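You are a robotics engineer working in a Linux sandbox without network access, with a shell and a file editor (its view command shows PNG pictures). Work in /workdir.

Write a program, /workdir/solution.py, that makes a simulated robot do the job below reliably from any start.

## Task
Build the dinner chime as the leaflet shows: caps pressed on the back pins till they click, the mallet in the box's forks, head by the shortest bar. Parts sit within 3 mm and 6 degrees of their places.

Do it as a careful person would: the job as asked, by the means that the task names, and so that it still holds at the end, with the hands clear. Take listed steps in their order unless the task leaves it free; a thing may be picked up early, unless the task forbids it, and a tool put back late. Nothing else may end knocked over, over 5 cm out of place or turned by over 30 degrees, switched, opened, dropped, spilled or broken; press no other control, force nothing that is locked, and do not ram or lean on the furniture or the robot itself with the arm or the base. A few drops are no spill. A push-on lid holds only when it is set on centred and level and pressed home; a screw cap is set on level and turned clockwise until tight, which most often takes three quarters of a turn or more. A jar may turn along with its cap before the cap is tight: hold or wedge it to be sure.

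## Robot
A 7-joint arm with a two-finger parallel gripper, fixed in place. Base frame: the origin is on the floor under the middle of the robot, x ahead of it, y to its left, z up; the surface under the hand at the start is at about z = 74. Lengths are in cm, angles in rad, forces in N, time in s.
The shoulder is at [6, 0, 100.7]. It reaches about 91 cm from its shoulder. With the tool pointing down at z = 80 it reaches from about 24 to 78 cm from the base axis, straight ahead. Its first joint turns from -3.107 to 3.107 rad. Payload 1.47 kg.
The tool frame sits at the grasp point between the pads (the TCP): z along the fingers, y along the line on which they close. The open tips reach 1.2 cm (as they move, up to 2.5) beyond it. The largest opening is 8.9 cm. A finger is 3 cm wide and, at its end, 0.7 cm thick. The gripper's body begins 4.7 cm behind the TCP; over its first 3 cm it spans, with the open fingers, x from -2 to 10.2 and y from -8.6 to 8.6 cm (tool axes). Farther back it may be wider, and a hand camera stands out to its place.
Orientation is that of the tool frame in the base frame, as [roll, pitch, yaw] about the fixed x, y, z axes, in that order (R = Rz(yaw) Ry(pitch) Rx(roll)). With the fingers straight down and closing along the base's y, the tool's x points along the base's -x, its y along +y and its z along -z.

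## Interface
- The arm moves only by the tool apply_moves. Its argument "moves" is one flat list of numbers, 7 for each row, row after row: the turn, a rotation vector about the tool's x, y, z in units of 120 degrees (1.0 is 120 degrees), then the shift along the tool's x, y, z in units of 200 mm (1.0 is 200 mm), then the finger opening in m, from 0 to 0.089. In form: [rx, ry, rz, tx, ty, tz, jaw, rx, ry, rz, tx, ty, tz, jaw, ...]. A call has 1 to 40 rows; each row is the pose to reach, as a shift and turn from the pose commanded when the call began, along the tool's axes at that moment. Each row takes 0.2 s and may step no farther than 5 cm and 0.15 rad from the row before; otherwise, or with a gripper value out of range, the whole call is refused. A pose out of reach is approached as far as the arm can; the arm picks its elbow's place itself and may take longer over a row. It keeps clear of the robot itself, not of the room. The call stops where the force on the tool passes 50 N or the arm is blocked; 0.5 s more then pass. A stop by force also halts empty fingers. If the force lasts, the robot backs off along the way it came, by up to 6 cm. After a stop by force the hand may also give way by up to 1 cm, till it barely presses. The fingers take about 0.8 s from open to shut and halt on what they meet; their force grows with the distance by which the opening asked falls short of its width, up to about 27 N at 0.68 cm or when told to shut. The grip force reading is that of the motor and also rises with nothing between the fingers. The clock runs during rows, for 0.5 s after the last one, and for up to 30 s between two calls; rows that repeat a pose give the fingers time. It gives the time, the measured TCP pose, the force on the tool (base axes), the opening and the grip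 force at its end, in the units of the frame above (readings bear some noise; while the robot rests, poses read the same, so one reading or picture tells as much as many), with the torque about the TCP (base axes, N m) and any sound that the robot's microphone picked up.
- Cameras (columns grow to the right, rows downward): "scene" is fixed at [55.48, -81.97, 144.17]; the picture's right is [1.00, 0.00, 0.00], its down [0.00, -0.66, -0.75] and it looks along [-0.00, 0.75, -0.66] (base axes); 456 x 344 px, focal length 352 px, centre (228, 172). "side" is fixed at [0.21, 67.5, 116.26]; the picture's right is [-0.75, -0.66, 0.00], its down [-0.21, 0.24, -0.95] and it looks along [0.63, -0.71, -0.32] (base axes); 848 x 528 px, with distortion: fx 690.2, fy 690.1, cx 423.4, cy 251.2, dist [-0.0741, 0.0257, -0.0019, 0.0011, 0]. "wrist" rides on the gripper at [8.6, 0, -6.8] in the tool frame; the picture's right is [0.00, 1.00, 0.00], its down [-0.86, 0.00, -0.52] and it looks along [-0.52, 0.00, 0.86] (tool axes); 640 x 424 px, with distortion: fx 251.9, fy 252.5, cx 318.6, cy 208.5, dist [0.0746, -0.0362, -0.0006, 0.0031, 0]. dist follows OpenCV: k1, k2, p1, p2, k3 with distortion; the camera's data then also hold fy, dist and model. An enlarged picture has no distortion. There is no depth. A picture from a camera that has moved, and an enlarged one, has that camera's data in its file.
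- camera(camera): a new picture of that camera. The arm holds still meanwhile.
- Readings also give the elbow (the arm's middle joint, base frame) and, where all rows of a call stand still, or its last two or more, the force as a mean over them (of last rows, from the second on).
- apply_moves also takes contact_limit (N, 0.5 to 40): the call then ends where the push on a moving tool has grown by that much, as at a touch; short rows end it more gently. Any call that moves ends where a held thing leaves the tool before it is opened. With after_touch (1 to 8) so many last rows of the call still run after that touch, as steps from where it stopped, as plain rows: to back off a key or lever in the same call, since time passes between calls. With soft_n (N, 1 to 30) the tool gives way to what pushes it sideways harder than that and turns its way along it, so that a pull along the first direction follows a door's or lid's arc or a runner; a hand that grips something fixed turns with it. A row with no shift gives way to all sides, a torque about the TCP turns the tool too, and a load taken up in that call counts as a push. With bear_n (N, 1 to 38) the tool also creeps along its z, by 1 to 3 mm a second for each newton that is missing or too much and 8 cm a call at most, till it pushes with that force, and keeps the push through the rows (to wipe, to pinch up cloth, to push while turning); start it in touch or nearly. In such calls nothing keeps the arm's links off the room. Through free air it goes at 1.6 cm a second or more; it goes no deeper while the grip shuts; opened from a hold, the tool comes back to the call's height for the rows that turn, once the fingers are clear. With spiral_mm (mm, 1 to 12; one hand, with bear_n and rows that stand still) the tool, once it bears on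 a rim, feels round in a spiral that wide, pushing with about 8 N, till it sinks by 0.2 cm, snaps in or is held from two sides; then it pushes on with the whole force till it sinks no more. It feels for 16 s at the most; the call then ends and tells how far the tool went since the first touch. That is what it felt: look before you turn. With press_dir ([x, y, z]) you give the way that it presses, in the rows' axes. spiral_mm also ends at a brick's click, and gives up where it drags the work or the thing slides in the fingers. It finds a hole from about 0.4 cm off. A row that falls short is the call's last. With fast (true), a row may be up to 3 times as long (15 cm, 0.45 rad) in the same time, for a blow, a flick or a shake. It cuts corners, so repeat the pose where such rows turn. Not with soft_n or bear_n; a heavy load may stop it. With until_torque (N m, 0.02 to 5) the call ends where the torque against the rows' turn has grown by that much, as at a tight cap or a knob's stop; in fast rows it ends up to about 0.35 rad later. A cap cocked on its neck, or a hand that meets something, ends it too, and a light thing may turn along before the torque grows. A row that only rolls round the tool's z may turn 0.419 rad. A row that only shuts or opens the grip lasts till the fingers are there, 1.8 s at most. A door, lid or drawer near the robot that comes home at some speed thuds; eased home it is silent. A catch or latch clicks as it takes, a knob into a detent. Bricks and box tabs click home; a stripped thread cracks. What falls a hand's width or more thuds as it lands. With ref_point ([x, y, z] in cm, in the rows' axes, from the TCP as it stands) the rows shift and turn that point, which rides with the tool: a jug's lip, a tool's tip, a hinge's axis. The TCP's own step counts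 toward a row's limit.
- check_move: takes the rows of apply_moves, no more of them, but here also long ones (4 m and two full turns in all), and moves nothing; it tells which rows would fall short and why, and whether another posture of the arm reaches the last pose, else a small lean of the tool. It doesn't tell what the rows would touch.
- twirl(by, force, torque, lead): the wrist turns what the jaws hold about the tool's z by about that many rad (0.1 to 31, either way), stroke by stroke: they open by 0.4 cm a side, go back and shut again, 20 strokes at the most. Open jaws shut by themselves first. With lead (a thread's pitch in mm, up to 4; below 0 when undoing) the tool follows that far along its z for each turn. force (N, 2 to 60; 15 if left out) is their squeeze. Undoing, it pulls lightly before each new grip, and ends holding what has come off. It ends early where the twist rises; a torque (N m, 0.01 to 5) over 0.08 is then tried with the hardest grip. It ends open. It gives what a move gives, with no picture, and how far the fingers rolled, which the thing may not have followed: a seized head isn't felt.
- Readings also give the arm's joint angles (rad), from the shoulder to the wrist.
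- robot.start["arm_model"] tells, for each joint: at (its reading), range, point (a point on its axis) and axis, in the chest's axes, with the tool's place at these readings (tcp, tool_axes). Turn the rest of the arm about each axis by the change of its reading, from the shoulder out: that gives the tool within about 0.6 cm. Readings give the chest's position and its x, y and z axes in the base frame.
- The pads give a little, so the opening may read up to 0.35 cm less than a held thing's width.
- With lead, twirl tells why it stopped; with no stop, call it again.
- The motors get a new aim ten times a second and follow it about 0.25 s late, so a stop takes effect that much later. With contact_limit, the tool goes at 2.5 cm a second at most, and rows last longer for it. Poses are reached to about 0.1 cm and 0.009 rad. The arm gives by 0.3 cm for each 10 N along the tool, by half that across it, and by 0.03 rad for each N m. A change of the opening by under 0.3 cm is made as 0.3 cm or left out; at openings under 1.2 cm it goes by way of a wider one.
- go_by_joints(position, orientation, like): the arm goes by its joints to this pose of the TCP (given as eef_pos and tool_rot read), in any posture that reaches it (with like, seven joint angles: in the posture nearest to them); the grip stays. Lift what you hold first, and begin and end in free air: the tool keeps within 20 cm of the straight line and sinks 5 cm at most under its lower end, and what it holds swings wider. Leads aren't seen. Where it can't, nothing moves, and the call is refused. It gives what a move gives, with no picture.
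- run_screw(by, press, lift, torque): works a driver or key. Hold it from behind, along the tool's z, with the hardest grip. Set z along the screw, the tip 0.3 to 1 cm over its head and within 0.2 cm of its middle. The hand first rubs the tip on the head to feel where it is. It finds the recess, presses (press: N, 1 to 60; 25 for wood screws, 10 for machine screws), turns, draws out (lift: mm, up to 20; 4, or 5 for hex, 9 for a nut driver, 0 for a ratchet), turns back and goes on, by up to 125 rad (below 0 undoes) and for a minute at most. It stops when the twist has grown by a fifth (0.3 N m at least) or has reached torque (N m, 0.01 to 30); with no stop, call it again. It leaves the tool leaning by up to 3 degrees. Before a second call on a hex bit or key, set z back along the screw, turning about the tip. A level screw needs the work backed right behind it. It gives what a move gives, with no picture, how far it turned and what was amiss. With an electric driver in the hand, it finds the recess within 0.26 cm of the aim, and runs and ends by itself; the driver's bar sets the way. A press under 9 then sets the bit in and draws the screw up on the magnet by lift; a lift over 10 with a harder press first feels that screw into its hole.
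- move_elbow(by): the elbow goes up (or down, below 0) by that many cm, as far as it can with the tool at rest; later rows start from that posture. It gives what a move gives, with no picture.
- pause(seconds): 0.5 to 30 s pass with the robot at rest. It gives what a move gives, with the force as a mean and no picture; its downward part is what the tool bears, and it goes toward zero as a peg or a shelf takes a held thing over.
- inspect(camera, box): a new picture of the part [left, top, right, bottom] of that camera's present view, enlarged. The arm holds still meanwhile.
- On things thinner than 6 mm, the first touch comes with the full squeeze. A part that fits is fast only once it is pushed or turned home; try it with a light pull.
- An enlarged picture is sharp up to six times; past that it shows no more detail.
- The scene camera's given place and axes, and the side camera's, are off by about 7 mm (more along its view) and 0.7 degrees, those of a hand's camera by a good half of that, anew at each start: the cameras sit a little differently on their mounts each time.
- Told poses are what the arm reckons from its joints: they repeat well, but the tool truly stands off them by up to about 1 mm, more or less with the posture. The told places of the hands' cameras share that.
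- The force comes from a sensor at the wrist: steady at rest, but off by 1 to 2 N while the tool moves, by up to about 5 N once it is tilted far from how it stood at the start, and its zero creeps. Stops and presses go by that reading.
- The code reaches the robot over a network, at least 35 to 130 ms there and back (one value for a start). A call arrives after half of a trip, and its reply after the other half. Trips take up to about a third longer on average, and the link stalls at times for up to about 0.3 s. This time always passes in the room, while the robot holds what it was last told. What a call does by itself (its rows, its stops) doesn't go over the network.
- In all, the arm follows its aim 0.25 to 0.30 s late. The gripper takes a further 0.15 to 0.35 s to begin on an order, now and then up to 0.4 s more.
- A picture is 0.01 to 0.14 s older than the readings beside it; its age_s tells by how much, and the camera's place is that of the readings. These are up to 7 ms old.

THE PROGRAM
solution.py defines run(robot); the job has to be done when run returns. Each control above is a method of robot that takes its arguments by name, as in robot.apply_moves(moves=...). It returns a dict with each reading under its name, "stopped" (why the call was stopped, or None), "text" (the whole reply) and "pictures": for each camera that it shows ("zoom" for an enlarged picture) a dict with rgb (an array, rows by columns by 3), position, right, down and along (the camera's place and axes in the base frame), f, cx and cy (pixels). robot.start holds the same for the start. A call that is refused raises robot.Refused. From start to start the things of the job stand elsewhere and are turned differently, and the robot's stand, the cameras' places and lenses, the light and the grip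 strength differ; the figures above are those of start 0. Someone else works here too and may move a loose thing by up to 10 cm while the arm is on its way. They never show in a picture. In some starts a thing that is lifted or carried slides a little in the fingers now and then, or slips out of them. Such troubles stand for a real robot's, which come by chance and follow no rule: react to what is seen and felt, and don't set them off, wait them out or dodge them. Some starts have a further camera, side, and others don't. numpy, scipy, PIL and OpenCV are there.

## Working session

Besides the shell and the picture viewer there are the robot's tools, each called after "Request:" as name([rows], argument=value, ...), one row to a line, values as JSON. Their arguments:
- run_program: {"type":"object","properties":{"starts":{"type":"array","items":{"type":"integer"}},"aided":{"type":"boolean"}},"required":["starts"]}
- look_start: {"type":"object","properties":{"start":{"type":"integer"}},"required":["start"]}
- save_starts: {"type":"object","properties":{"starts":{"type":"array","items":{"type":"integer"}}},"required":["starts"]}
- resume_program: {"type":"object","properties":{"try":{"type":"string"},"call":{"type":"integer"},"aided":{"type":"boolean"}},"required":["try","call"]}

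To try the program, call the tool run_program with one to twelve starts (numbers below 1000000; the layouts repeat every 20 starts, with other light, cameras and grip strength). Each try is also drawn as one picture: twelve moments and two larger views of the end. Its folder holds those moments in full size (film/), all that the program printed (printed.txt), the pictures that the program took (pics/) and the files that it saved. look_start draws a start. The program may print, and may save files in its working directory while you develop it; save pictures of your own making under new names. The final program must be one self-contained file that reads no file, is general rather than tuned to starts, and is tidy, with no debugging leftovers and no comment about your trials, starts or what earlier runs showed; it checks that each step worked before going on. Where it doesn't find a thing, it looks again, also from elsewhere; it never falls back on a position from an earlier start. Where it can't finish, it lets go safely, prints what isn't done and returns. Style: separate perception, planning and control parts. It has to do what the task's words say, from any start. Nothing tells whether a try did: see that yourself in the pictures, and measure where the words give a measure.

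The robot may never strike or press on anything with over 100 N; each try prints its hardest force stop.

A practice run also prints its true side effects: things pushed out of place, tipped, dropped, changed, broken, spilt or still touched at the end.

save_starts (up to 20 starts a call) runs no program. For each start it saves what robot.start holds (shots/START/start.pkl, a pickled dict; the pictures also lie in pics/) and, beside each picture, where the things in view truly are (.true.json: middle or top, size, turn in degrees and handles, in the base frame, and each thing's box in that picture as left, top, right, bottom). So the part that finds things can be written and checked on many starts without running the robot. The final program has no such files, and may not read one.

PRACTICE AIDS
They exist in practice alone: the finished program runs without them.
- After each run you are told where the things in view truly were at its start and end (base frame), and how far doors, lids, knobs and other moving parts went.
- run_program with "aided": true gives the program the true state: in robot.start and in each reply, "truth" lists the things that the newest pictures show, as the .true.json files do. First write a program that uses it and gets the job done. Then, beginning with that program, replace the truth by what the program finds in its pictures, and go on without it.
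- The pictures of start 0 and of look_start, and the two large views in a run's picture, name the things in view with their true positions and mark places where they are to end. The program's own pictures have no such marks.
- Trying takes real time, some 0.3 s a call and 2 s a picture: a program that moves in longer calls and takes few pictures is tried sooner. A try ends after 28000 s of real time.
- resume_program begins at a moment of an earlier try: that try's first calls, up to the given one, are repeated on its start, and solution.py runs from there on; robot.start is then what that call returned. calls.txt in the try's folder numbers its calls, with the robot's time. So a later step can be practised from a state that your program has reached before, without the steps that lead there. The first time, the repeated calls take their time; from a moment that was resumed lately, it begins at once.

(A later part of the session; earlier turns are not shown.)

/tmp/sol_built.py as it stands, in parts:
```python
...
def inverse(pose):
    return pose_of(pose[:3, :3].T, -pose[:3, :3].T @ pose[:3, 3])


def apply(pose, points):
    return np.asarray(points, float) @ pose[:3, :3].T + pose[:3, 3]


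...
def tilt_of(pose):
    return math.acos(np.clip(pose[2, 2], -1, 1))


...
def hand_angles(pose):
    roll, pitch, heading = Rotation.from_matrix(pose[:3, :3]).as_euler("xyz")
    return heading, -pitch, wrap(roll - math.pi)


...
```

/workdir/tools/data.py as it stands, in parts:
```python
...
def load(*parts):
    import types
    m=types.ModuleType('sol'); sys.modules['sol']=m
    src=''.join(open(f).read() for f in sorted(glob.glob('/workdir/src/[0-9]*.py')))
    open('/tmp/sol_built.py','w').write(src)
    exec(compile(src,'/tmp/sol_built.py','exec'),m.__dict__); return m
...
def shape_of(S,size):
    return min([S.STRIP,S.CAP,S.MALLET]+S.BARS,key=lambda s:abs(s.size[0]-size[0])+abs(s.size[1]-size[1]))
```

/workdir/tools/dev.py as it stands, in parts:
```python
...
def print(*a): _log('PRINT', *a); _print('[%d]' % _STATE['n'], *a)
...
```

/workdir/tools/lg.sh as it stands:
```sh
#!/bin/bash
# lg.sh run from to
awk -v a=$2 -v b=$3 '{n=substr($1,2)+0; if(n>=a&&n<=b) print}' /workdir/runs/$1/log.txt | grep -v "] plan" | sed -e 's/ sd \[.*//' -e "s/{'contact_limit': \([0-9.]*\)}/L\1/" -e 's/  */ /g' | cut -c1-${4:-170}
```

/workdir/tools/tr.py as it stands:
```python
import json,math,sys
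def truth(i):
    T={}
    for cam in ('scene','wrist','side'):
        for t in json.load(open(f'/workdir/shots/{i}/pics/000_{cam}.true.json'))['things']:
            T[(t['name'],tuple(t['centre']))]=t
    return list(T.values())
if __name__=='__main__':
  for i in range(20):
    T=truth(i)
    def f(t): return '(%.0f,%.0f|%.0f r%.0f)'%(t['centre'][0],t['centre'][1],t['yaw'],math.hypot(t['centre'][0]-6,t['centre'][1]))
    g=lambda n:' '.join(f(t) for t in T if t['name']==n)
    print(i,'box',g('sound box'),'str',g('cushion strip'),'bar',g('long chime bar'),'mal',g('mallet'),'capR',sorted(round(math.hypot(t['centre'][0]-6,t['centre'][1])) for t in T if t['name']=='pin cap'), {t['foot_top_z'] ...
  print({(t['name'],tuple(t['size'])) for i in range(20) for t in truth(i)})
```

```bash
cd /workdir; cat > /tmp/slides.py <<'E'
import sys; sys.path.insert(0,'/workdir/tools')
from data import *
import os
S=load(); np.set_printoptions(precision=2,suppress=True,linewidth=170)
for d in sorted(glob.glob('/workdir/runs/'+sys.argv[1]+'*')):
    P=pickle.load(open(d+'/views.pkl','rb')); out=[]; prev=None; g=None
    for p in P:
        if not p['holding']: prev=None; continue
        if prev is None: g=p['grip']; first=True
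        nom=p['tool']@g; sh=shape_of(S,p['holding'])
        t=min([t for t in p['truth'] if sh.kind in t['name'].split()[-1]] or [None],key=lambda t:0 if t is None else np.linalg.norm(np.array(t['centre'])-nom[:3,3]))
        prev=1
        if t is None: continue
        e=S.apply(S.inverse(nom),t['centre'])
        if first or np.linalg.norm(e-last)>0.2:
            if np.linalg.norm(e)>0.25 or abs(t['tilt']-np.degrees(S.tilt_of(nom)))>2: out.append('%d %s %s tilt %d(%.0f) lean%.0f'%(p['n'],sh.kind,e,t['tilt'],np.degrees(S.tilt_of(nom)),np.degrees(S.hand_angles(p['tool'])[1])))
            last=e
        first=False
    print(os.path.basename(d),' | '.join(out))
E
python /tmp/slides.py 00[89]; tools/lg.sh 009_start49 44 58; tools/lg.sh 009_start47 112 145 | grep -v apply
```

```text
008_start0 
008_start21 
008_start23 156 cap [ 0.25  0.07 -0.11] tilt 1(0) lean15
008_start28 
009_start41 
009_start44 118 bar [0.28 0.03 0.06] tilt 0(0) lean0
009_start45 129 bar [ 0.25  0.09 -0.37] tilt 2(0) lean-8 | 169 cap [0.24 0.16 0.08] tilt 0(0) lean15 | 229 cap [ 0.16 -0.05 -0.01] tilt 179(0) lean8 | 252 cap [ 0.22  0.01 -0.19] tilt 178(0) lean8
009_start46 251 mallet [-0.05 -0.08  0.06] tilt 11(0) lean22
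009_start47 32 strip [-0.08  0.08 -0.29] tilt 4(1) lean1 | 72 bar [-0.2  -0.12 -0.13] tilt 0(0) lean0 | 103 bar [ 0.06  0.06 -0.44] tilt 9(7) lean22 | 125 bar [ 0.09 -0.01  0.24] tilt 23(22) lean22 | 143 bar [ 0.04 -0.14 -0.43] tilt 1(1) lean-1 | 145 bar [ 0.07  0.04 -0.5 ] tilt 22(22) lean22
009_start49 
009_start50 158 cap [ 0.16 -0.07  0.18] tilt 0(0) lean15 | 239 cap [ 0.23 -0.03  0.06] tilt 91(0) lean15
009_start51 238 mallet [-0.26 -0.03  0.03] tilt 0(0) lean0
009_start52 235 mallet [ 0.04  0.   -0.02] tilt 11(0) lean8
009_start53 
009_start54 250 mallet [-0.11 -0.17 -0.01] tilt 11(0) lean8
009_start55 229 mallet [ 0.04  0.06 -0.03] tilt 23(0) lean22
[44 77s] apply 4 [60.42, -17.26, 86.9] F [-0.2, -0.3, -0.1] o 1.72 g 27.7 
[45 81s] apply 19 [60.88, 4.59, 86.98] F [-0.1, -0.3, -0.1] o 1.72 g 27.7 
[46 81s] in_hand strip (-2.03 0.07 2.19|180.0 -0.0 -0.2) <-0.03 -0.07 -0.00|-0.0 0.0 0.2> sup 0.98 seen 0.73 err 0.32
[46 81s] TRUE cushion strip in tool [-2.01 0.02 2.11] est-true [ 0.05 -0.01 -0.08] tilt 0 est 0.4
[46 81s] fit_box box (64.07 2.74 78.38|-0.0 0.0 -87.8) <-0.02 0.02 0.01|-0.0 0.0 0.1> sup 0.99 seen 0.53 err 0.43
[47 84s] apply 7 [60.77, 4.64, 84.34] F [-0.1, -0.6, -0.2] o 1.72 g 27.9 
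[48 84s] in_hand strip (-2.03 0.07 2.19|180.0 -0.0 -0.2) <-0.00 -0.00 0.00|-0.0 -0.0 -0.0> sup 0.99 seen 0.73 err 0.36
[48 84s] TRUE cushion strip in tool [-1.99 0.04 2.16] est-true [ 0.03 -0.04 -0.03] tilt 0 est 0.2
[48 84s] fit_box box (64.10 2.72 78.38|0.0 0.0 -87.6) <0.02 0.04 0.01|0.0 0.0 0.1> sup 0.99 seen 0.46 err 0.65
[49 85s] apply 3 [60.85, 4.75, 84.11] F [0.1, -0.4, 0.0] o 1.72 g 28.0 
[50 87s] apply 17 L4.0 [60.81, 4.71, 83.4] F [-0.1, -0.3, -0.1] o 1.72 g 28.0 stopped in row 6: TOUCH
[51 88s] apply 4 [60.9, 4.64, 84.41] F [0.1, -0.4, -0.2] o 1.72 g 27.7 
[52 88s] in_hand strip (-2.03 0.07 2.19|180.0 -0.0 -0.2) <0.00 0.00 0.00|-0.0 -0.0 -0.0> sup 0.99 seen 0.73 err 0.36
[52 88s] TRUE cushion strip in tool [-1.97 0.02 2.13] est-true [ 0.05 -0.06 -0.06] tilt 0 est 0.1
[52 88s] fit_box box (64.11 2.72 78.38|0.0 0.0 -87.6) <-0.00 0.00 0.01|0.0 0.0 0.0> sup 0.99 seen 0.46 err 0.66
[53 90s] apply 3 [60.86, 4.65, 84.14] F [0.1, -0.4, -0.2] o 1.72 g 28.3 
[54 91s] apply 17 L4.0 [60.82, 4.68, 83.48] F [-0.4, 0.1, 0.0] o 1.72 g 28.0 stopped in row 6: TOUCH
[55 93s] apply 4 [60.86, 4.56, 84.41] F [-0.1, -0.4, -0.3] o 1.72 g 27.8 
[56 93s] in_hand strip (-2.03 0.07 2.19|180.0 -0.0 -0.2) <0.00 0.00 0.00|-0.0 -0.0 -0.0> sup 0.97 seen 0.73 err 0.33
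[56 93s] TRUE cushion strip in tool [-2. -0.05 2.14] est-true [ 0.13 -0.02 -0.05] tilt 0 est 0.2
[56 93s] fit_box box (64.09 2.74 78.38|0.0 0.0 -87.6) <-0.02 -0.02 0.01|0.0 0.0 -0.0> sup 0.99 seen 0.46 err 0.63
[57 94s] apply 3 [60.85, 4.7, 84.11] F [-0.1, -0.5, -0.2] o 1.72 g 28.1 
[58 96s] apply 17 L4.0 [60.86, 4.72, 83.41] F [-0.2, -0.3, -0.1] o 1.72 g 27.7 stopped in row 6: TOUCH
[112 187s] fit_box box (61.83 9.78 78.38|-0.0 -0.0 -174.8) <-0.01 0.00 0.01|-0.0 -0.0 0.1> sup 0.93 seen 0.58 err 0.79
[112 187s] ===== short bar table_z 73.97
[114 192s] update 114 b13(59.8 41.9 q0.73) b15(56.1 31.2 q0.80) n 7
[116 196s] update 116 b13(59.7 42.0 q0.76) b15(56.1 31.2 q0.74) n 7
[120 203s] -- seat
[123 208s] in_hand bar (-0.03 -0.02 1.40|180.0 0.6 -0.6) <-0.03 0.02 0.18|-0.0 -0.6 0.6> sup 0.89 seen 0.71 err 0.41
[123 208s] TRUE short chime bar in tool [-0.06 0.02 1.54] est-true [ 0.04 -0.03 0.14] tilt 1 est 0.7
[123 208s] fit_box box (61.99 9.94 78.37|0.0 -0.0 -174.8) <-0.17 -0.14 0.00|0.0 -0.0 -0.0> sup 0.69 seen 0.49 err 0.78
[125 213s] fit_box box (61.69 10.04 78.36|0.0 -0.0 -174.5) <0.12 -0.26 -0.01|0.0 -0.0 0.3> sup 0.75 seen 0.46 err 0.63
[127 218s] in_hand bar (-0.03 -0.04 1.40|180.0 0.7 -0.4) <-0.00 0.02 0.00|0.0 -0.1 -0.1> sup 0.96 seen 0.70 err 0.45
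[127 218s] TRUE short chime bar in tool [0.06 0.1 1.3 ] est-true [-0.13 -0.1 -0.1 ] tilt 0 est 0.1
[127 218s] fit_box box (61.59 10.07 78.36|-0.0 -0.0 -174.4) <0.10 -0.05 -0.01|-0.0 -0.0 0.1> sup 0.60 seen 0.48 err 0.83
[129 222s] fit_box box (61.73 10.02 78.36|0.0 -0.0 -174.6) <-0.04 0.02 -0.01|0.0 -0.0 -0.0> sup 0.83 seen 0.47 err 0.65
[131 227s] in_hand bar (-0.03 -0.02 1.76|-180.0 0.6 -0.6) <-0.00 -0.01 -0.36|0.1 0.0 0.1> sup 0.99 seen 0.73 err 0.41
[131 227s] TRUE short chime bar in tool [0.07 0.15 1.69] est-true [-0.17 -0.11 -0.07] tilt 1 est 0.5
[131 227s] fit_box box (61.58 10.01 78.36|-0.0 -0.0 -174.5) <0.15 0.00 -0.01|-0.0 -0.0 0.0> sup 0.60 seen 0.49 err 0.78
[133 231s] fit_box box (61.71 10.03 78.36|0.0 -0.0 -174.5) <0.02 -0.01 -0.01|0.0 -0.0 0.0> sup 0.83 seen 0.48 err 0.67
[135 236s] in_hand bar (-0.03 -0.03 1.76|-180.0 0.6 -0.5) <0.00 0.01 -0.00|-0.0 -0.0 -0.1> sup 0.99 seen 0.73 err 0.43
[135 236s] TRUE short chime bar in tool [0.09 0.14 1.64] est-true [-0.16 -0.13 -0.12] tilt 1 est 0.2
[135 236s] fit_box box (61.60 10.03 78.36|-0.0 -0.0 -174.4) <0.11 -0.00 -0.01|-0.0 -0.0 0.1> sup 0.63 seen 0.49 err 0.94
[137 241s] fit_box box (61.72 10.02 78.36|0.0 -0.0 -174.5) <-0.01 0.02 -0.01|0.0 -0.0 0.0> sup 0.85 seen 0.47 err 0.61
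[139 245s] in_hand bar (-0.02 -0.03 1.76|-180.0 0.6 -0.5) <0.00 -0.00 -0.00|0.0 -0.0 0.0> sup 1.00 seen 0.73 err 0.43
[139 245s] TRUE short chime bar in tool [0.01 0.06 1.67] est-true [-0.08 -0.04 -0.09] tilt 1 est 0.2
[139 245s] fit_box box (61.62 10.01 78.36|-0.0 -0.0 -174.5) <0.11 -0.00 -0.01|-0.0 -0.0 -0.0> sup 0.62 seen 0.48 err 0.85
[141 250s] fit_box box (61.75 9.96 78.36|0.0 -0.0 -174.6) <-0.02 0.06 -0.01|0.0 -0.0 -0.1> sup 0.93 seen 0.48 err 0.64
[143 254s] in_hand bar (-0.04 -0.03 2.09|180.0 0.6 -0.5) <-0.02 0.00 -0.33|-0.0 -0.0 -0.0> sup 0.99 seen 0.75 err 0.40
[143 254s] TRUE short chime bar in tool [0.04 0.14 2.01] est-true [-0.17 -0.1 -0.08] tilt 1 est 0.3
[143 254s] fit_box box (61.60 10.01 78.36|-0.0 -0.0 -174.6) <0.15 -0.07 -0.01|-0.0 -0.0 0.1> sup 0.65 seen 0.49 err 0.86
[145 259s] fit_box box (61.73 9.93 78.36|0.0 -0.0 -174.7) <0.02 0.03 -0.01|0.0 -0.0 -0.1> sup 0.93 seen 0.48 err 0.66
[145 259s] PRINT short bar: it did not go on
[145 259s] PRINT Not done: the short bar could not be seated
```

```bash
cd /workdir; ls; wc -l src/*.py tools/*.py; cat build.sh; cat src/00* 2>/dev/null; cat src/10_model.py src/15_kit.py
```

```text
build.sh
pics
runs
shots
solution.py
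src
start0
tools
viz
   83 src/10_model.py
  109 src/15_kit.py
  260 src/20_view.py
  174 src/25_detect.py
  138 src/30_scene.py
  228 src/40_plan.py
  130 src/50_arm.py
  204 src/60_job.py
   54 src/probe_base.py
   26 tools/data.py
   72 tools/dev.py
   20 tools/draw.py
   19 tools/mont.py
    9 tools/sub.py
    9 tools/tile.py
   14 tools/tr.py
 1549 total
#!/bin/bash
cd /workdir; cat src/[0-9]*.py > solution.py
[ "$1" = final ] || cat tools/dev.py >> solution.py
python -c "import solution" && wc -l solution.py
"""Build the dinner chime: strips on the pin rows, bars on the pins, caps on the back pins, mallet in the forks.

Parts of this file: geometry, the kit's shapes, perception, planning, control, and the job itself.
Lengths are in cm and angles in rad; poses are 4 x 4 matrices in the base frame.
"""
import math
from dataclasses import dataclass, field

import cv2
import numpy as np
from scipy.spatial.transform import Rotation

rad = math.radians

# ---------------------------------------------------------------------------------------------------------------------
# Geometry
# ---------------------------------------------------------------------------------------------------------------------

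UP = np.array([0.0, 0.0, 1.0])


def wrap(angle):
    return (angle + math.pi) % (2 * math.pi) - math.pi


def pose_of(rotation, position):
    pose = np.eye(4)
    pose[:3, :3] = rotation
    pose[:3, 3] = position
    return pose


def twist(six):
    """The pose made of a shift (first three) and a rotation vector (last three)."""
    return pose_of(cv2.Rodrigues(np.array(six[3:], float))[0], six[:3])


def flat_pose(x, y, z, yaw=0.0):
    return twist([x, y, z, 0.0, 0.0, yaw])


def inverse(pose):
    return pose_of(pose[:3, :3].T, -pose[:3, :3].T @ pose[:3, 3])


def apply(pose, points):
    return np.asarray(points, float) @ pose[:3, :3].T + pose[:3, 3]


def shifted(pose, shift):
    return pose_of(pose[:3, :3], pose[:3, 3] + shift)


def yaw_of(pose):
    return math.atan2(pose[1, 0], pose[0, 0])


def tilt_of(pose):
    return math.acos(np.clip(pose[2, 2], -1, 1))


def turn_between(a, b):
    return Rotation.from_matrix(a[:3, :3].T @ b[:3, :3]).as_rotvec()


def gap_xy(a, b):
    return math.hypot(a[0, 3] - b[0, 3], a[1, 3] - b[1, 3])


def cuboid(size, centre=(0, 0, 0)):
    signs = np.array([[x, y, z] for x in (-1, 1) for y in (-1, 1) for z in (-1, 1)])
    return signs * np.array(size) / 2 + centre


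def ring(radius, centre=(0, 0, 0), count=20):
    angles = np.arange(count) * 2 * math.pi / count
    return np.column_stack([radius * np.cos(angles), radius * np.sin(angles), np.zeros(count)]) + centre


def ball(radius, centre):
    return np.vstack([ring(radius * math.cos(a), np.add(centre, UP * radius * math.sin(a)), 24)
                      for a in np.linspace(-1.45, 1.45, 13)])


# ---------------------------------------------------------------------------------------------------------------------
# The kit and the hand
# ---------------------------------------------------------------------------------------------------------------------

TABLE_Z = 74.0
BOX_SIZE = (27.0, 25.0, 4.0)
BOX_HEIGHT = 4.4
PIN_HEIGHT = 2.7
BAR_LENGTHS = (19.0, 17.0, 15.0, 13.0)
BAR_XS = (-8.4, -2.8, 2.8, 8.4)
BAR_ROW_Y = 1.5
BAR_HOLE_SHARE = 0.276
SOUND_HOLE_RADIUS = 1.1
RACK_HEIGHT = 1.4
MALLET_SEAT = (0.05, -10.92, 1.92)
FORK_XS = (-6.47, 6.03)
HEAD_X, HEAD_RADIUS, SHAFT_END = 8.5, 1.35, 7.2


@dataclass(eq=False)
class Piece:
    """A convex body (or a flat patch) of one shade, whose outline is searched for in pictures."""
    points: np.ndarray
    shade: str
    spacing: float
    top_only: bool = False
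    layer: int = 0          # hides the pieces of its own layer and of those under it


@dataclass(eq=False)
class Shape:
    """A kind of thing. Parts have their origin in the middle and x along their length."""
    kind: str
    size: tuple
    pieces: list
    holes: tuple = ()
    play: float = 0.0       # how far its pieces may be off their places


def cylinder_along_x(radius, start, end):
    return np.vstack([ring(radius, (0, 0, x), 16)[:, [2, 0, 1]] for x in (start, end)])


BOX = Shape("box", BOX_SIZE,
            [Piece(cuboid(BOX_SIZE, (0, 0, -BOX_SIZE[2] / 2)), "wood", 0.5, top_only=True, layer=-1)]
            + [Piece(ring(SOUND_HOLE_RADIUS, (x, BAR_ROW_Y, 0), 24), "hole", 0.3) for x in BAR_XS])
STRIP = Shape("strip", (21.0, 1.75, 1.0), [Piece(cuboid((21.0, 1.75, 1.0)), "green", 0.25)], (-8.44, -2.81, 2.81, 8.44))
BARS = [Shape("bar", (length, 3.2, 0.6), [Piece(cuboid((length, 3.2, 0.6)), "brass", 0.25)],
              (-BAR_HOLE_SHARE * length, BAR_HOLE_SHARE * length)) for length in BAR_LENGTHS]
CAP = Shape("cap", (1.6, 1.6, 1.6),
            [Piece(np.vstack([ring(0.8, (0, 0, -0.8)), ring(0.8, (0, 0, 0.5)), ring(0.6, (0, 0, 0.8))]), "red", 0.12)])
MALLET = Shape("mallet", (19.7, 1.1, 1.1),
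               [Piece(cylinder_along_x(0.55, -9.85, SHAFT_END), "tan", 0.3), Piece(ball(HEAD_RADIUS, (HEAD_X, 0, 0)), "dark", 0.15)])


def pin_xy(column, back):
    """Where a pin stands on the box. The box's origin is the middle of its top, with y toward the back."""
    return BAR_XS[column], BAR_ROW_Y + (1 if back else -1) * BAR_HOLE_SHARE * BAR_LENGTHS[column]


@dataclass(eq=False)
class Step:
    """One part of the leaflet's build, with its seat in the box's frame."""
    name: str
    shape: Shape
    seat: np.ndarray
    entry: float            # how far over its seat the part first meets a pin or fork


def leaflet_steps():
    steps = []
    for back, name in ((True, "back"), (False, "front")):
        (x0, y0), (x1, y1) = pin_xy(0, back), pin_xy(3, back)
        seat = flat_pose((x0 + x1) / 2, (y0 + y1) / 2, 0.5, math.atan2(y1 - y0, x1 - x0))
        steps.append(Step(f"{name} cushion strip", STRIP, seat, PIN_HEIGHT))
    names = ("longest", "long", "short", "shortest")
    for name, bar, x in zip(names, BARS, BAR_XS):
        steps.append(Step(f"{name} bar", bar, flat_pose(x, BAR_ROW_Y, 1.3, math.pi / 2), PIN_HEIGHT - 1.0))
    for column, name in enumerate(names):
        steps.append(Step(f"cap of the {name} bar", CAP, flat_pose(*pin_xy(column, True), 2.6), PIN_HEIGHT - 1.8))
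    return steps + [Step("mallet", MALLET, flat_pose(*MALLET_SEAT), 1.25)]


def assembly(steps):
    """The box with the parts of these steps on it, as one shape."""
    layers = {"strip": 1, "bar": 2, "cap": 3, "mallet": 3}
    parts = [Piece(apply(step.seat, piece.points), piece.shade, 3 * piece.spacing, layer=layers[step.shape.kind])
             for step in steps for piece in step.shape.pieces]
    return Shape("box", BOX_SIZE, BOX.pieces + parts, play=0.12)


def tip_length(opening):
    """How far the finger tips reach beyond the TCP."""
    return float(np.interp(opening, [0.0, 1.8, 3.0, 4.2, 6.0, 8.9], [2.46, 2.54, 2.5, 2.4, 2.13, 1.25]))


def finger_hulls(opening):
    """Convex bodies, in the tool frame, that hold all that the hand camera sees of the two fingers."""
    tip, inner = tip_length(opening), opening / 2
    hulls = []
    for side in (-1, 1):
        pad = [[x, side * y, z] for x in (-1.75, 1.75)
               for y, z in ((inner - 0.1, tip + 0.1), (inner + 0.95, tip + 0.1), (inner - 0.1, tip - 6.5), (inner + 1.6, tip - 4.5))]
        links = [[x, side * y, z] for x in (-2.0, 2.0)
                 for y, z in ((inner + 0.1, tip - 4.2), (inner + 2.0, tip - 4.0), (inner - 0.2, tip - 7.5), (7.5, -5.5), (0.0, -6.0))]
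        hulls += [np.array(pad), np.array(links)]
    return hulls
```

```bash
cd /workdir; cat src/20_view.py src/25_detect.py
```

```text
# ---------------------------------------------------------------------------------------------------------------------
# Perception: pictures
# ---------------------------------------------------------------------------------------------------------------------

def ramp(value, low, high):
    return np.clip((value - low) / (high - low), 0.0, 1.0)


def hull_seen_from(eye, points):
    """The corners of a convex body's outline as seen from a point, in clockwise order on the picture."""
    rays = points - eye
    rays /= np.linalg.norm(rays, axis=1, keepdims=True)
    along = rays.mean(axis=0)
    along /= np.linalg.norm(along)
    right = np.cross(along, np.eye(3)[np.argmin(np.abs(along))])
    right /= np.linalg.norm(right)
    flat = np.column_stack([rays @ right, rays @ np.cross(along, right)]) / np.maximum(rays @ along, 0.02)[:, None]
    return cv2.convexHull((flat * 1000).astype(np.float32), clockwise=False, returnPoints=False)[:, 0]


def behind_hull(eye, hull, points):
    """Which of the points lie within the outline of a convex body, as seen from the eye."""
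    corners = hull[hull_seen_from(eye, hull)] - eye
    normals = np.cross(corners, np.roll(corners, -1, axis=0))
    return np.all((points - eye) @ normals.T > 0, axis=1)


def told_pose(picture):
    axes = np.column_stack([picture["right"], picture["down"], picture["along"]])
    return pose_of(Rotation.from_matrix(axes).as_matrix(), picture["position"])


class Mount:
    """How the hand camera truly sits, as a correction to its told pose."""

    def __init__(self):
        self.error = np.eye(4)


class View:
    """One picture of the hand camera, with its geometry and its colours relative to the table's."""

    def __init__(self, picture, tool, opening, mount):
        self.rgb = np.asarray(picture["rgb"], np.float32)
        self.told = told_pose(picture)
        self.tool, self.mount = tool, mount
        self.focal = picture["f"]
        self.matrix = np.array([[picture["f"], 0, picture["cx"] - 0.5],
                                [0, picture.get("fy", picture["f"]), picture["cy"] - 0.5], [0, 0, 1]])
        self.dist = np.array(picture.get("dist", np.zeros(5)), float)
        self.screens = [apply(tool, hull) for hull in finger_hulls(opening)]
        self.smooth = cv2.GaussianBlur(np.sqrt(self.rgb + 8), (0, 0), 0.7)
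        self._shades = {}
        self._measure_colours()

    def _measure_colours(self):
        image = cv2.GaussianBlur(self.rgb, (0, 0), 0.8) + 6
        redness, yellowness = np.log(image[..., 0] / image[..., 1]), np.log(image[..., 1] / image[..., 2])
        light = image.mean(axis=2)
        creamy = (np.abs(redness - 0.06) < 0.16) & (np.abs(yellowness - 0.19) < 0.17) & (light > 90)
        table = creamy & (image.max(axis=2) < 257)
        if table.sum() > 3000:
            self.redness = redness - np.median(redness[table])
            self.yellowness = yellowness - np.median(yellowness[table])
            self.light = light / np.median(light[creamy])
        else:
            self.redness, self.yellowness, self.light = redness - 0.06, yellowness - 0.19, light / 220

    def shade(self, name):
        """How much each pixel looks like the named material, from 0 to 1."""
        if name not in self._shades:
            r, y, light = self.redness, self.yellowness, self.light
            lit = ramp(light, 0.08, 0.16)
            rules = {
                "green": lambda: ramp(-r, 0.2, 0.45) * ramp(y, -0.1, 0.05),
                "red": lambda: ramp(r - np.maximum(y, 0), 0.35, 0.65) * ramp(r, 0.45, 0.65) * lit,
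                "gold": lambda: ramp(y - np.maximum(r, 0), 0.25, 0.45) * ramp(r, -0.2, -0.05) * lit,
                "brass": lambda: np.maximum(self.shade("gold"), ramp(self.rgb[..., :2].min(axis=2), 225, 250) * ramp(light, 1.0, 1.1)),
                "wood": lambda: ramp(r, 0.1, 0.24) * ramp(-r, -0.75, -0.6) * ramp(-y, -0.6, -0.45) * ramp(-light, -0.8, -0.6) * lit,
                "tan": lambda: ramp(r, 0.05, 0.15) * ramp(y, 0.08, 0.2) * ramp(-y, -0.7, -0.55) * ramp(light, 0.3, 0.45) * ramp(r - y, 0.2, 0.05),
                "dark": lambda: ramp(-light, -0.5, -0.35) * ramp(-np.abs(r), -0.25, -0.12) * ramp(-y, -0.2, -0.05),
                "hole": lambda: ramp(-light, -0.28, -0.16),
                "table": lambda: ramp(-np.abs(r), -0.2, -0.12) * ramp(-np.abs(y), -0.3, -0.2) * ramp(light, 0.35, 0.5),
            }
            self._shades[name] = rules[name]().astype(np.float32)
        return self._shades[name]

    @property
    def pose(self):
        return self.told @ self.mount.error

    @property
    def eye(self):
        return self.pose[:3, 3]

    def project(self, points, pose=None):
        """Pixels and depths of base-frame points."""
        local = apply(inverse(self.pose if pose is None else pose), points)
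        depth = local[:, 2]
        x, y = np.clip(local[:, :2] / np.maximum(depth, 1e-3)[:, None], -1.5, 1.5).T
        k1, k2, p1, p2, k3 = self.dist[:5]
        r2 = x * x + y * y
        gain = 1 + r2 * (k1 + r2 * (k2 + r2 * k3))
        bent = np.column_stack([x * gain + 2 * p1 * x * y + p2 * (r2 + 2 * x * x),
                                y * gain + p1 * (r2 + 2 * y * y) + 2 * p2 * x * y])
        bent[r2 > 2.3] = 9.0
        return bent * np.diag(self.matrix)[:2] + self.matrix[:2, 2], depth

    def on_plane(self, pixels, z):
        """Where the rays through these pixels meet a level plane."""
        flat = cv2.undistortPoints(np.asarray(pixels, np.float64).reshape(-1, 1, 2), self.matrix, self.dist)[:, 0]
        rays = np.column_stack([flat, np.ones(len(flat))]) @ self.pose[:3, :3].T
        return self.eye + rays * ((z - self.eye[2]) / np.minimum(rays[:, 2], -0.05))[:, None]

    def sees(self, points, screens=(), border=4, past_fingers=False):
        """Which base-frame points are in the picture and hidden neither by the fingers nor by the given bodies."""
        pixels, depth = self.project(points)
        height, width = self.rgb.shape[:2]
        seen = (depth > 2) & np.all((pixels >= border) & (pixels <= [width - 1 - border, height - 1 - border]), axis=1)
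        for hull in list(screens) + ([] if past_fingers else self.screens):
            seen &= ~behind_hull(self.eye, hull, points)
        return seen

    def sample(self, image, pixels):
        pixels = np.asarray(pixels, np.float32)
        grid = pixels if pixels.ndim == 3 else pixels[None]
        values = cv2.remap(image, grid[..., 0], grid[..., 1], cv2.INTER_LINEAR, borderMode=cv2.BORDER_REPLICATE)
        return values if pixels.ndim == 3 else values[0]

    def share(self, name, points, screens=()):
        """The mean likeness to a material at those of the points that can be seen, or None if too few can."""
        seen = self.sees(points, screens)
        if seen.sum() < 0.3 * len(points):
            return None
        return float(self.sample(self.shade(name), self.project(points[seen])[0]).mean())

    def plan_map(self, image, z, origin, cell, count):
        """The image laid out on a level plane (rows along y, columns along x), and where it is known."""
        ys, xs = np.mgrid[0:count, 0:count] * cell
        points = np.column_stack([xs.ravel() + origin[0], ys.ravel() + origin[1], np.full(xs.size, z)])
        known = self.sees(points).reshape(count, count)
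        return self.sample(image, self.project(points)[0].reshape(count, count, 2)) * known, known


# ---------------------------------------------------------------------------------------------------------------------
# Perception: fitting shapes to their outlines
# ---------------------------------------------------------------------------------------------------------------------

ON_TABLE = (2.0, 2.0, 0.02, 0.002, 0.002, 0.3)
MOUNT_SPREAD = np.array([0.3, 0.3, 0.6, 0.008, 0.008, 0.008])


@dataclass
class Fit:
    """A pose, with how well the pictures bear it out."""
    pose: np.ndarray
    support: float          # share of the visible outline that was found where the pose puts it
    seen: float             # share of the outline that was visible
    spread: np.ndarray      # how uncertain the pose's six numbers remain
    error: float = 0.0      # of the outline, in pixels


def outline_points(piece, eye):
    """Points along a piece's outline as seen from the eye, and the outline's direction there (both in its own frame)."""
    corners = piece.points[hull_seen_from(eye, piece.points)]
    steps = np.roll(corners, -1, axis=0) - corners
    lengths = np.linalg.norm(steps, axis=1)
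    ends = np.cumsum(lengths)
    marks = np.arange(piece.spacing / 2, ends[-1], piece.spacing)
    edge = np.searchsorted(ends, marks)
    points = corners[edge] + steps[edge] * (1 - (ends[edge] - marks) / lengths[edge])[:, None]
    keep = points[:, 2] > piece.points[:, 2].max() - 1e-6 if piece.top_only else np.ones(len(points), bool)
    return points[keep], (steps[edge] / lengths[edge, None])[keep]


def find_edges(view, shade, pixels, normals, reach):
    """Along each normal, the offset in pixels of the best step from the shade to anything else, and its strength."""
    half = math.ceil(reach.max()) + 4
    offsets = np.arange(-2 * half, 2 * half + 1) / 2
    grid = pixels[:, None] + normals[:, None] * offsets[None, :, None]
    colour, likeness = view.sample(view.smooth, grid), view.sample(view.shade(shade), grid)
    step = np.linalg.norm(colour[:, 6:-2] - colour[:, 2:-6], axis=2)
    inside, outside, offsets = likeness[:, :-8], likeness[:, 8:], offsets[4:-4]
    peak = np.zeros(step.shape, bool)
    peak[:, 1:-1] = (step[:, 1:-1] >= step[:, :-2]) & (step[:, 1:-1] > step[:, 2:])
    strength = np.minimum(step, 3.0) / 3.0 * (0.2 + 0.8 * inside) * (1 - 0.8 * outside) * peak
    strength *= np.abs(offsets) <= reach[:, None]
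    best = np.clip(np.argmax(strength * np.exp(-0.5 * (offsets / reach[:, None]) ** 2), axis=1), 1, len(offsets) - 2)
    rows = np.arange(len(best))
    before, at, after = step[rows, best - 1], step[rows, best], step[rows, best + 1]
    shift = np.clip(0.5 * (before - after) / np.minimum(before - 2 * at + after, -1e-6), -0.5, 0.5)
    return offsets[best] + shift / 2, strength[rows, best]


def match_outline(shape, pose, view, reach_cm, screens, past_fingers):
    """Outline points of the shape that the view shows, each with the edge found near it."""
    eye = apply(inverse(pose), view.eye)
    found, total = [], 0
    for piece in shape.pieces:
        points, tangents = outline_points(piece, eye)
        total += len(points)
        others = [apply(pose, other.points) for other in shape.pieces
                  if other is not piece and other.shade != "hole" and other.layer >= piece.layer]
        seen = view.sees(apply(pose, points), list(screens) + others, 4, past_fingers) if len(points) else np.zeros(0, bool)
        if not seen.any():
            continue
        points, tangents = points[seen], tangents[seen]
        pixels, depth = view.project(apply(pose, points))
        along = view.project(apply(pose, points + 0.05 * tangents))[0] - pixels
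        scale = np.linalg.norm(along, axis=1) + 1e-9
        normals = np.column_stack([along[:, 1], -along[:, 0]]) / scale[:, None]
        offset, strength = find_edges(view, piece.shade, pixels, normals, np.clip(reach_cm * view.focal / depth, 2.0, 40.0))
        worth = np.minimum(scale / 0.05 * piece.spacing / 3.0, 1.0)
        found.append((points, pixels + normals * offset[:, None], normals, strength, worth))
    return ([np.concatenate(column) for column in zip(*found)] if found else None), total


def fit_shape(shape, guess, views, freedom=ON_TABLE, reaches=(0.8, 0.4, 0.2, 0.1), screens=(), mount=None,
              past_fingers=False):
    """Move the shape till its outline meets the edges in the views.

    `freedom` is how far it may plausibly be from the guess, in its own frame. With `mount`, the way in which the
    camera sits on the hand is fitted too. `past_fingers` is for a thing between the pads, which they cannot hide.
    """
    spread = np.array(freedom, float)
    params = np.zeros(6)
    if mount is not None:
        spread = np.concatenate([spread, MOUNT_SPREAD])
        params = np.concatenate([params, mount.error[:3, 3], turn_between(np.eye(4), mount.error)])
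    for reach in reaches:
        matches = [(view,) + match_outline(shape, guess @ twist(params[:6]), view, reach, screens, past_fingers) for view in views]
        total = sum(match[2] for match in matches)
        matches = [(view, found) for view, found, _ in matches if found is not None]
        if not matches:
            return Fit(guess, 0.0, 0.0, spread[:6])

        def misses(values):
            pose = guess @ twist(values[:6])
            error = None if mount is None else twist(values[6:])
            return np.concatenate([
                ((view.project(apply(pose, found[0]), None if error is None else view.told @ error)[0] - found[1]) * found[2]).sum(axis=1)
                for view, found in matches])

        strength, worth = (np.concatenate([found[k] for _, found in matches]) for k in (3, 4))
        pixels_per_cm = np.concatenate([view.focal / view.project(apply(guess, found[0]))[1] for view, found in matches])
        for narrowing in (1.0, 0.5, 0.3, 0.2):
            miss = misses(params)
            slopes = np.column_stack([(misses(params + 1e-4 * axis) - miss) / 1e-4 for axis in np.eye(len(params))])
            tolerance = np.maximum(reach * np.abs(pixels_per_cm) * narrowing, 0.7)
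            weight = ramp(strength, 0.03, 0.3) * worth / (1 + (miss / tolerance) ** 2) ** 2
            normal = slopes.T @ (slopes * weight[:, None]) + np.diag(spread ** -2)
            params = params - np.linalg.solve(normal, slopes.T @ (weight * miss) + params / spread ** 2)
        if mount is not None:
            mount.error = twist(params[6:])
    miss = misses(params)
    agrees = (np.abs(miss) < np.maximum(1.3, shape.play * pixels_per_cm)) & (strength > 0.06)
    return Fit(guess @ twist(params[:6]), float(worth[agrees].sum() / worth.sum()), len(miss) / max(total, 1),
               np.sqrt(np.diag(np.linalg.inv(normal)))[:6], float(np.sqrt(np.mean(miss[agrees] ** 2))) if agrees.any() else 9.0)


# ---------------------------------------------------------------------------------------------------------------------
# Perception: finding things
# ---------------------------------------------------------------------------------------------------------------------

SHOULDER = np.array([6.0, 0.0, 100.7])
FARTHEST = 93.0
SHADE_OF = {"strip": "green", "bar": "gold", "cap": "red", "mallet": "tan"}
LAID_OUT_AT = {"strip": 0.5, "bar": RACK_HEIGHT + 0.3, "cap": 0.8, "mallet": 2.55}
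IN_HAND = {"strip": (1.5, 0.2, 0.3, 0.01, 0.15, 0.03), "bar": (1.5, 0.2, 0.3, 0.01, 0.15, 0.03),
           "cap": (0.4, 0.2, 0.2, 0.005, 0.1, 0.001), "mallet": (1.5, 0.2, 0.3, 0.001, 0.15, 0.03)}


@dataclass
class Blob:
    """A patch of one shade, laid out on a level plane."""
    centre: np.ndarray
    yaw: float
    length: float
    width: float
    area: float
    whole: bool


def radius_of(point):
    return math.hypot(point[0] - SHOULDER[0], point[1] - SHOULDER[1])


def azimuth_of(point):
    return math.atan2(point[1] - SHOULDER[1], point[0] - SHOULDER[0])


def find_blobs(view, shade, z, least_pixels=12):
    _, labels, stats, _ = cv2.connectedComponentsWithStats((view.shade(shade) > 0.5).astype(np.uint8), connectivity=4)
    blobs = []
    for label in np.flatnonzero(stats[:, cv2.CC_STAT_AREA] >= least_pixels):
        if label == 0:
            continue
        contours, _ = cv2.findContours((labels == label).astype(np.uint8), cv2.RETR_EXTERNAL, cv2.CHAIN_APPROX_NONE)
        points = view.on_plane(max(contours, key=len)[:, 0], z)
        flat = points[:, :2].astype(np.float32)
        (x, y), (a, b), degrees = cv2.minAreaRect(flat)
        if radius_of((x, y)) > FARTHEST:
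            continue
        pixel = np.linalg.norm(np.array([x, y, z]) - view.eye) / view.focal
        blobs.append(Blob(np.array([x, y, z]), rad(degrees) + (0 if a >= b else math.pi / 2), max(a, b) + pixel,
                          min(a, b) + pixel, cv2.contourArea(flat), bool(view.sees(points, border=1).all())))
    return blobs


def slide_along(view, blob, shapes):
    """Which of the long, holed shapes the blob is a part of, and where along its axis that shape lies.

    The holes decide, since glare, a finger or the picture's border may cut the blob short.
    """
    axis = flat_pose(*(blob.centre + UP * shapes[0].size[2] / 2), blob.yaw)
    step, width = 0.1, shapes[0].size[1]
    xs = np.arange(-240, 241) * step

    def profile(image, y):
        return view.sample(image, view.project(apply(axis, np.column_stack([xs, np.full(len(xs), y), 0 * xs])))[0])

    seen = view.sees(apply(axis, np.column_stack([xs, 0 * xs, 0 * xs])), border=2)
    darkest = np.min([profile(view.light, y) for y in np.linspace(-0.15, 0.15, 5) * width], axis=0)
    dots = np.clip(1 - darkest / np.maximum(np.minimum(np.roll(darkest, 8), np.roll(darkest, -8)), 0.02), 0, 0.5) * 2
    likeness = np.max([profile(view.shade(shapes[0].pieces[0].shade), y * width) for y in (-0.27, 0.27)], axis=0)
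    best = (0.0, None)
    for shape in shapes:
        length = shape.size[0]
        play = (length - blob.length) / 2 + 1.0
        for centre in np.arange(-play, play, step):
            holes = np.round((centre + np.array(shape.holes)) / step).astype(int) + len(xs) // 2
            holes = holes[seen[holes]]
            out = np.abs(xs - centre) - length / 2
            inside, beyond = seen & (out < -0.3), seen & (out > 0.6) & (out < 1.6)
            if len(holes) < 2 or np.sort(dots[holes])[-2] < 0.25:
                continue
            score = dots[holes].mean() + likeness[inside].mean() - (0.5 * likeness[beyond].mean() if beyond.any() else 0.2)
            if score > best[0]:
                best = (score, (shape, flat_pose(*blob.centre, blob.yaw) @ flat_pose(centre, 0, 0)))
    return best[1]


def guess_parts(view, kind, z):
    """The shapes and rough poses of the parts of this kind in the view, were their middles at this height."""
    guesses = []
    for blob in find_blobs(view, SHADE_OF[kind], z):
        slant = np.linalg.norm(blob.centre[:2] - view.eye[:2]) / (view.eye[2] - z)
        pose = flat_pose(*blob.centre, blob.yaw)
        if kind == "cap":
            if 0.9 < blob.width < 2.6 and blob.length < 2.6 + 2.5 * slant:
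                guesses.append((CAP, pose))
        elif kind == "mallet":
            if 9.0 < blob.length < 19.5 and blob.width < 2.2 + slant:
                for flip in (0.0, math.pi):
                    turned = pose @ flat_pose(0, 0, 0, flip) @ flat_pose(blob.length / 2 - SHAFT_END, 0, 0)
                    if (view.share("dark", apply(turned, ring(0.8, (HEAD_X, 0, 0), 12))) or 0) > 0.5:
                        guesses.append((MALLET, turned))
        else:
            shapes = BARS if kind == "bar" else [STRIP]
            length, width, height = shapes[0].size
            if 5.0 < blob.length < length + 2.0 and 0.6 * width < blob.width < width + 0.8 + 1.3 * height * slant:
                guesses += filter(None, [slide_along(view, blob, shapes)])
    return guesses


def fit_lying(shape, guess, views, reaches=(0.8, 0.4, 0.2, 0.1)):
    """The pose of a part that lies level at the guess's height."""
    freedom = ON_TABLE[:5] + (0.002,) if shape.kind == "cap" else ON_TABLE
    return fit_shape(shape, guess, views, freedom, reaches)


def find_parts(view, kind, z):
    fits = [(shape, fit_lying(shape, guess, [view])) for shape, guess in guess_parts(view, kind, z)]
    return [(shape, fit) for shape, fit in fits if fit.support > 0.65 and fit.seen > 0.5]


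def fit_in_hand(shape, grip, view):
    """The pose of the held part. It is taken to be as high and as level as before unless the view says otherwise."""
    guess, between = view.tool @ grip, shape is CAP
    fine = (0.5, 0.3, 0.15, 0.08, 0.04)
    kept = fit_shape(shape, guess, [view], np.multiply(IN_HAND[shape.kind], (1, 1, 0.02, 0.2, 0.01, 1)), fine, past_fingers=between)
    free = fit_shape(shape, kept.pose, [view], IN_HAND[shape.kind], fine, past_fingers=between)

    def merit(fit):
        return fit.support * min(fit.seen / 0.5, 1.0) - 0.3 * fit.error - min(fit.spread[0], 0.2)

    if merit(free) < (0.5 if between else 0.75):
        pad = apply(inverse(grip), UP * 1.5)
        slides, tips = ((-0.5, 0.0, 0.5), (-0.3, 0.0, 0.3)) if between else ((-2.0, -1.0, 0.0, 1.0, 2.0), (-0.3, -0.15, 0.0, 0.15, 0.3))
        starts = [guess @ twist([*pad, 0, tip, 0]) @ twist([slide - pad[0], -pad[1], -pad[2], 0, 0, 0])
                  for slide in slides for tip in tips]
        fits = [fit_shape(shape, start, [view], IN_HAND[shape.kind], (0.7, 0.3, 0.1, 0.04), past_fingers=between) for start in starts]
        free = max([free] + fits, key=merit)
    return free if merit(free) > merit(kept) + (0.15 if between else 0.06) else kept


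def frame_template(yaw, cell):
    """Positive just inside the box's outline and negative just outside of it."""
    half = math.ceil(21.5 / cell)
    ys, xs = np.mgrid[-half:half + 1, -half:half + 1] * cell
    u, v = xs * math.cos(yaw) + ys * math.sin(yaw), ys * math.cos(yaw) - xs * math.sin(yaw)
    out = np.maximum(np.abs(u) - BOX_SIZE[0] / 2, np.abs(v) - BOX_SIZE[1] / 2)
    inner, outer = (out < 0) & (out > -2.0), (out > 0) & (out < 2.0)
    return (inner / inner.sum() - outer / outer.sum()).astype(np.float32)


def find_box(view, top_z, yaw_hint=None):
    """The box's pose from one view. The sound holes tell its front from its back unless a rough turn is known."""
    cell, count = 0.5, 220
    origin = view.eye[:2] - cell * count / 2
    wood, known = view.plan_map(view.shade("wood") - 0.5, top_z, origin, cell, count)
    best = (0.0, None)
    for yaw in np.radians(np.arange(0, 180, 4)):
        template = frame_template(yaw, cell)
        _, score, _, (column, row) = cv2.minMaxLoc(cv2.matchTemplate(wood, template, cv2.TM_CCORR))
        if score > best[0]:
            x, y = origin + (np.array([column, row]) + len(template) // 2) * cell
            best = (score, flat_pose(x, y, top_z, yaw))
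    if best[0] < 0.45:
        return None
    guesses = [best[1] @ flat_pose(0, 0, 0, k * math.pi / 2) for k in range(4)]
    if yaw_hint is not None:
        guesses = [min(guesses, key=lambda guess: abs(wrap(yaw_of(guess) - yaw_hint)))]
    fits = [fit_shape(BOX, guess, [view], (2.0, 2.0, 0.5, 0.01, 0.01, 0.1), (1.8, 1.0, 0.6, 0.3)) for guess in guesses]
    if yaw_hint is None:
        holes = np.vstack([ring(0.5, (x, BAR_ROW_Y, 0), 6) for x in BAR_XS])
        fits = [fit for fit in fits if (view.share("hole", apply(fit.pose, holes)) or 0) > 0.7]
    if not fits:
        return None
    fit = max(fits, key=lambda fit: fit.support)
    fit.pose = flat_pose(*fit.pose[:2, 3], top_z, yaw_of(fit.pose))
    return fit
```

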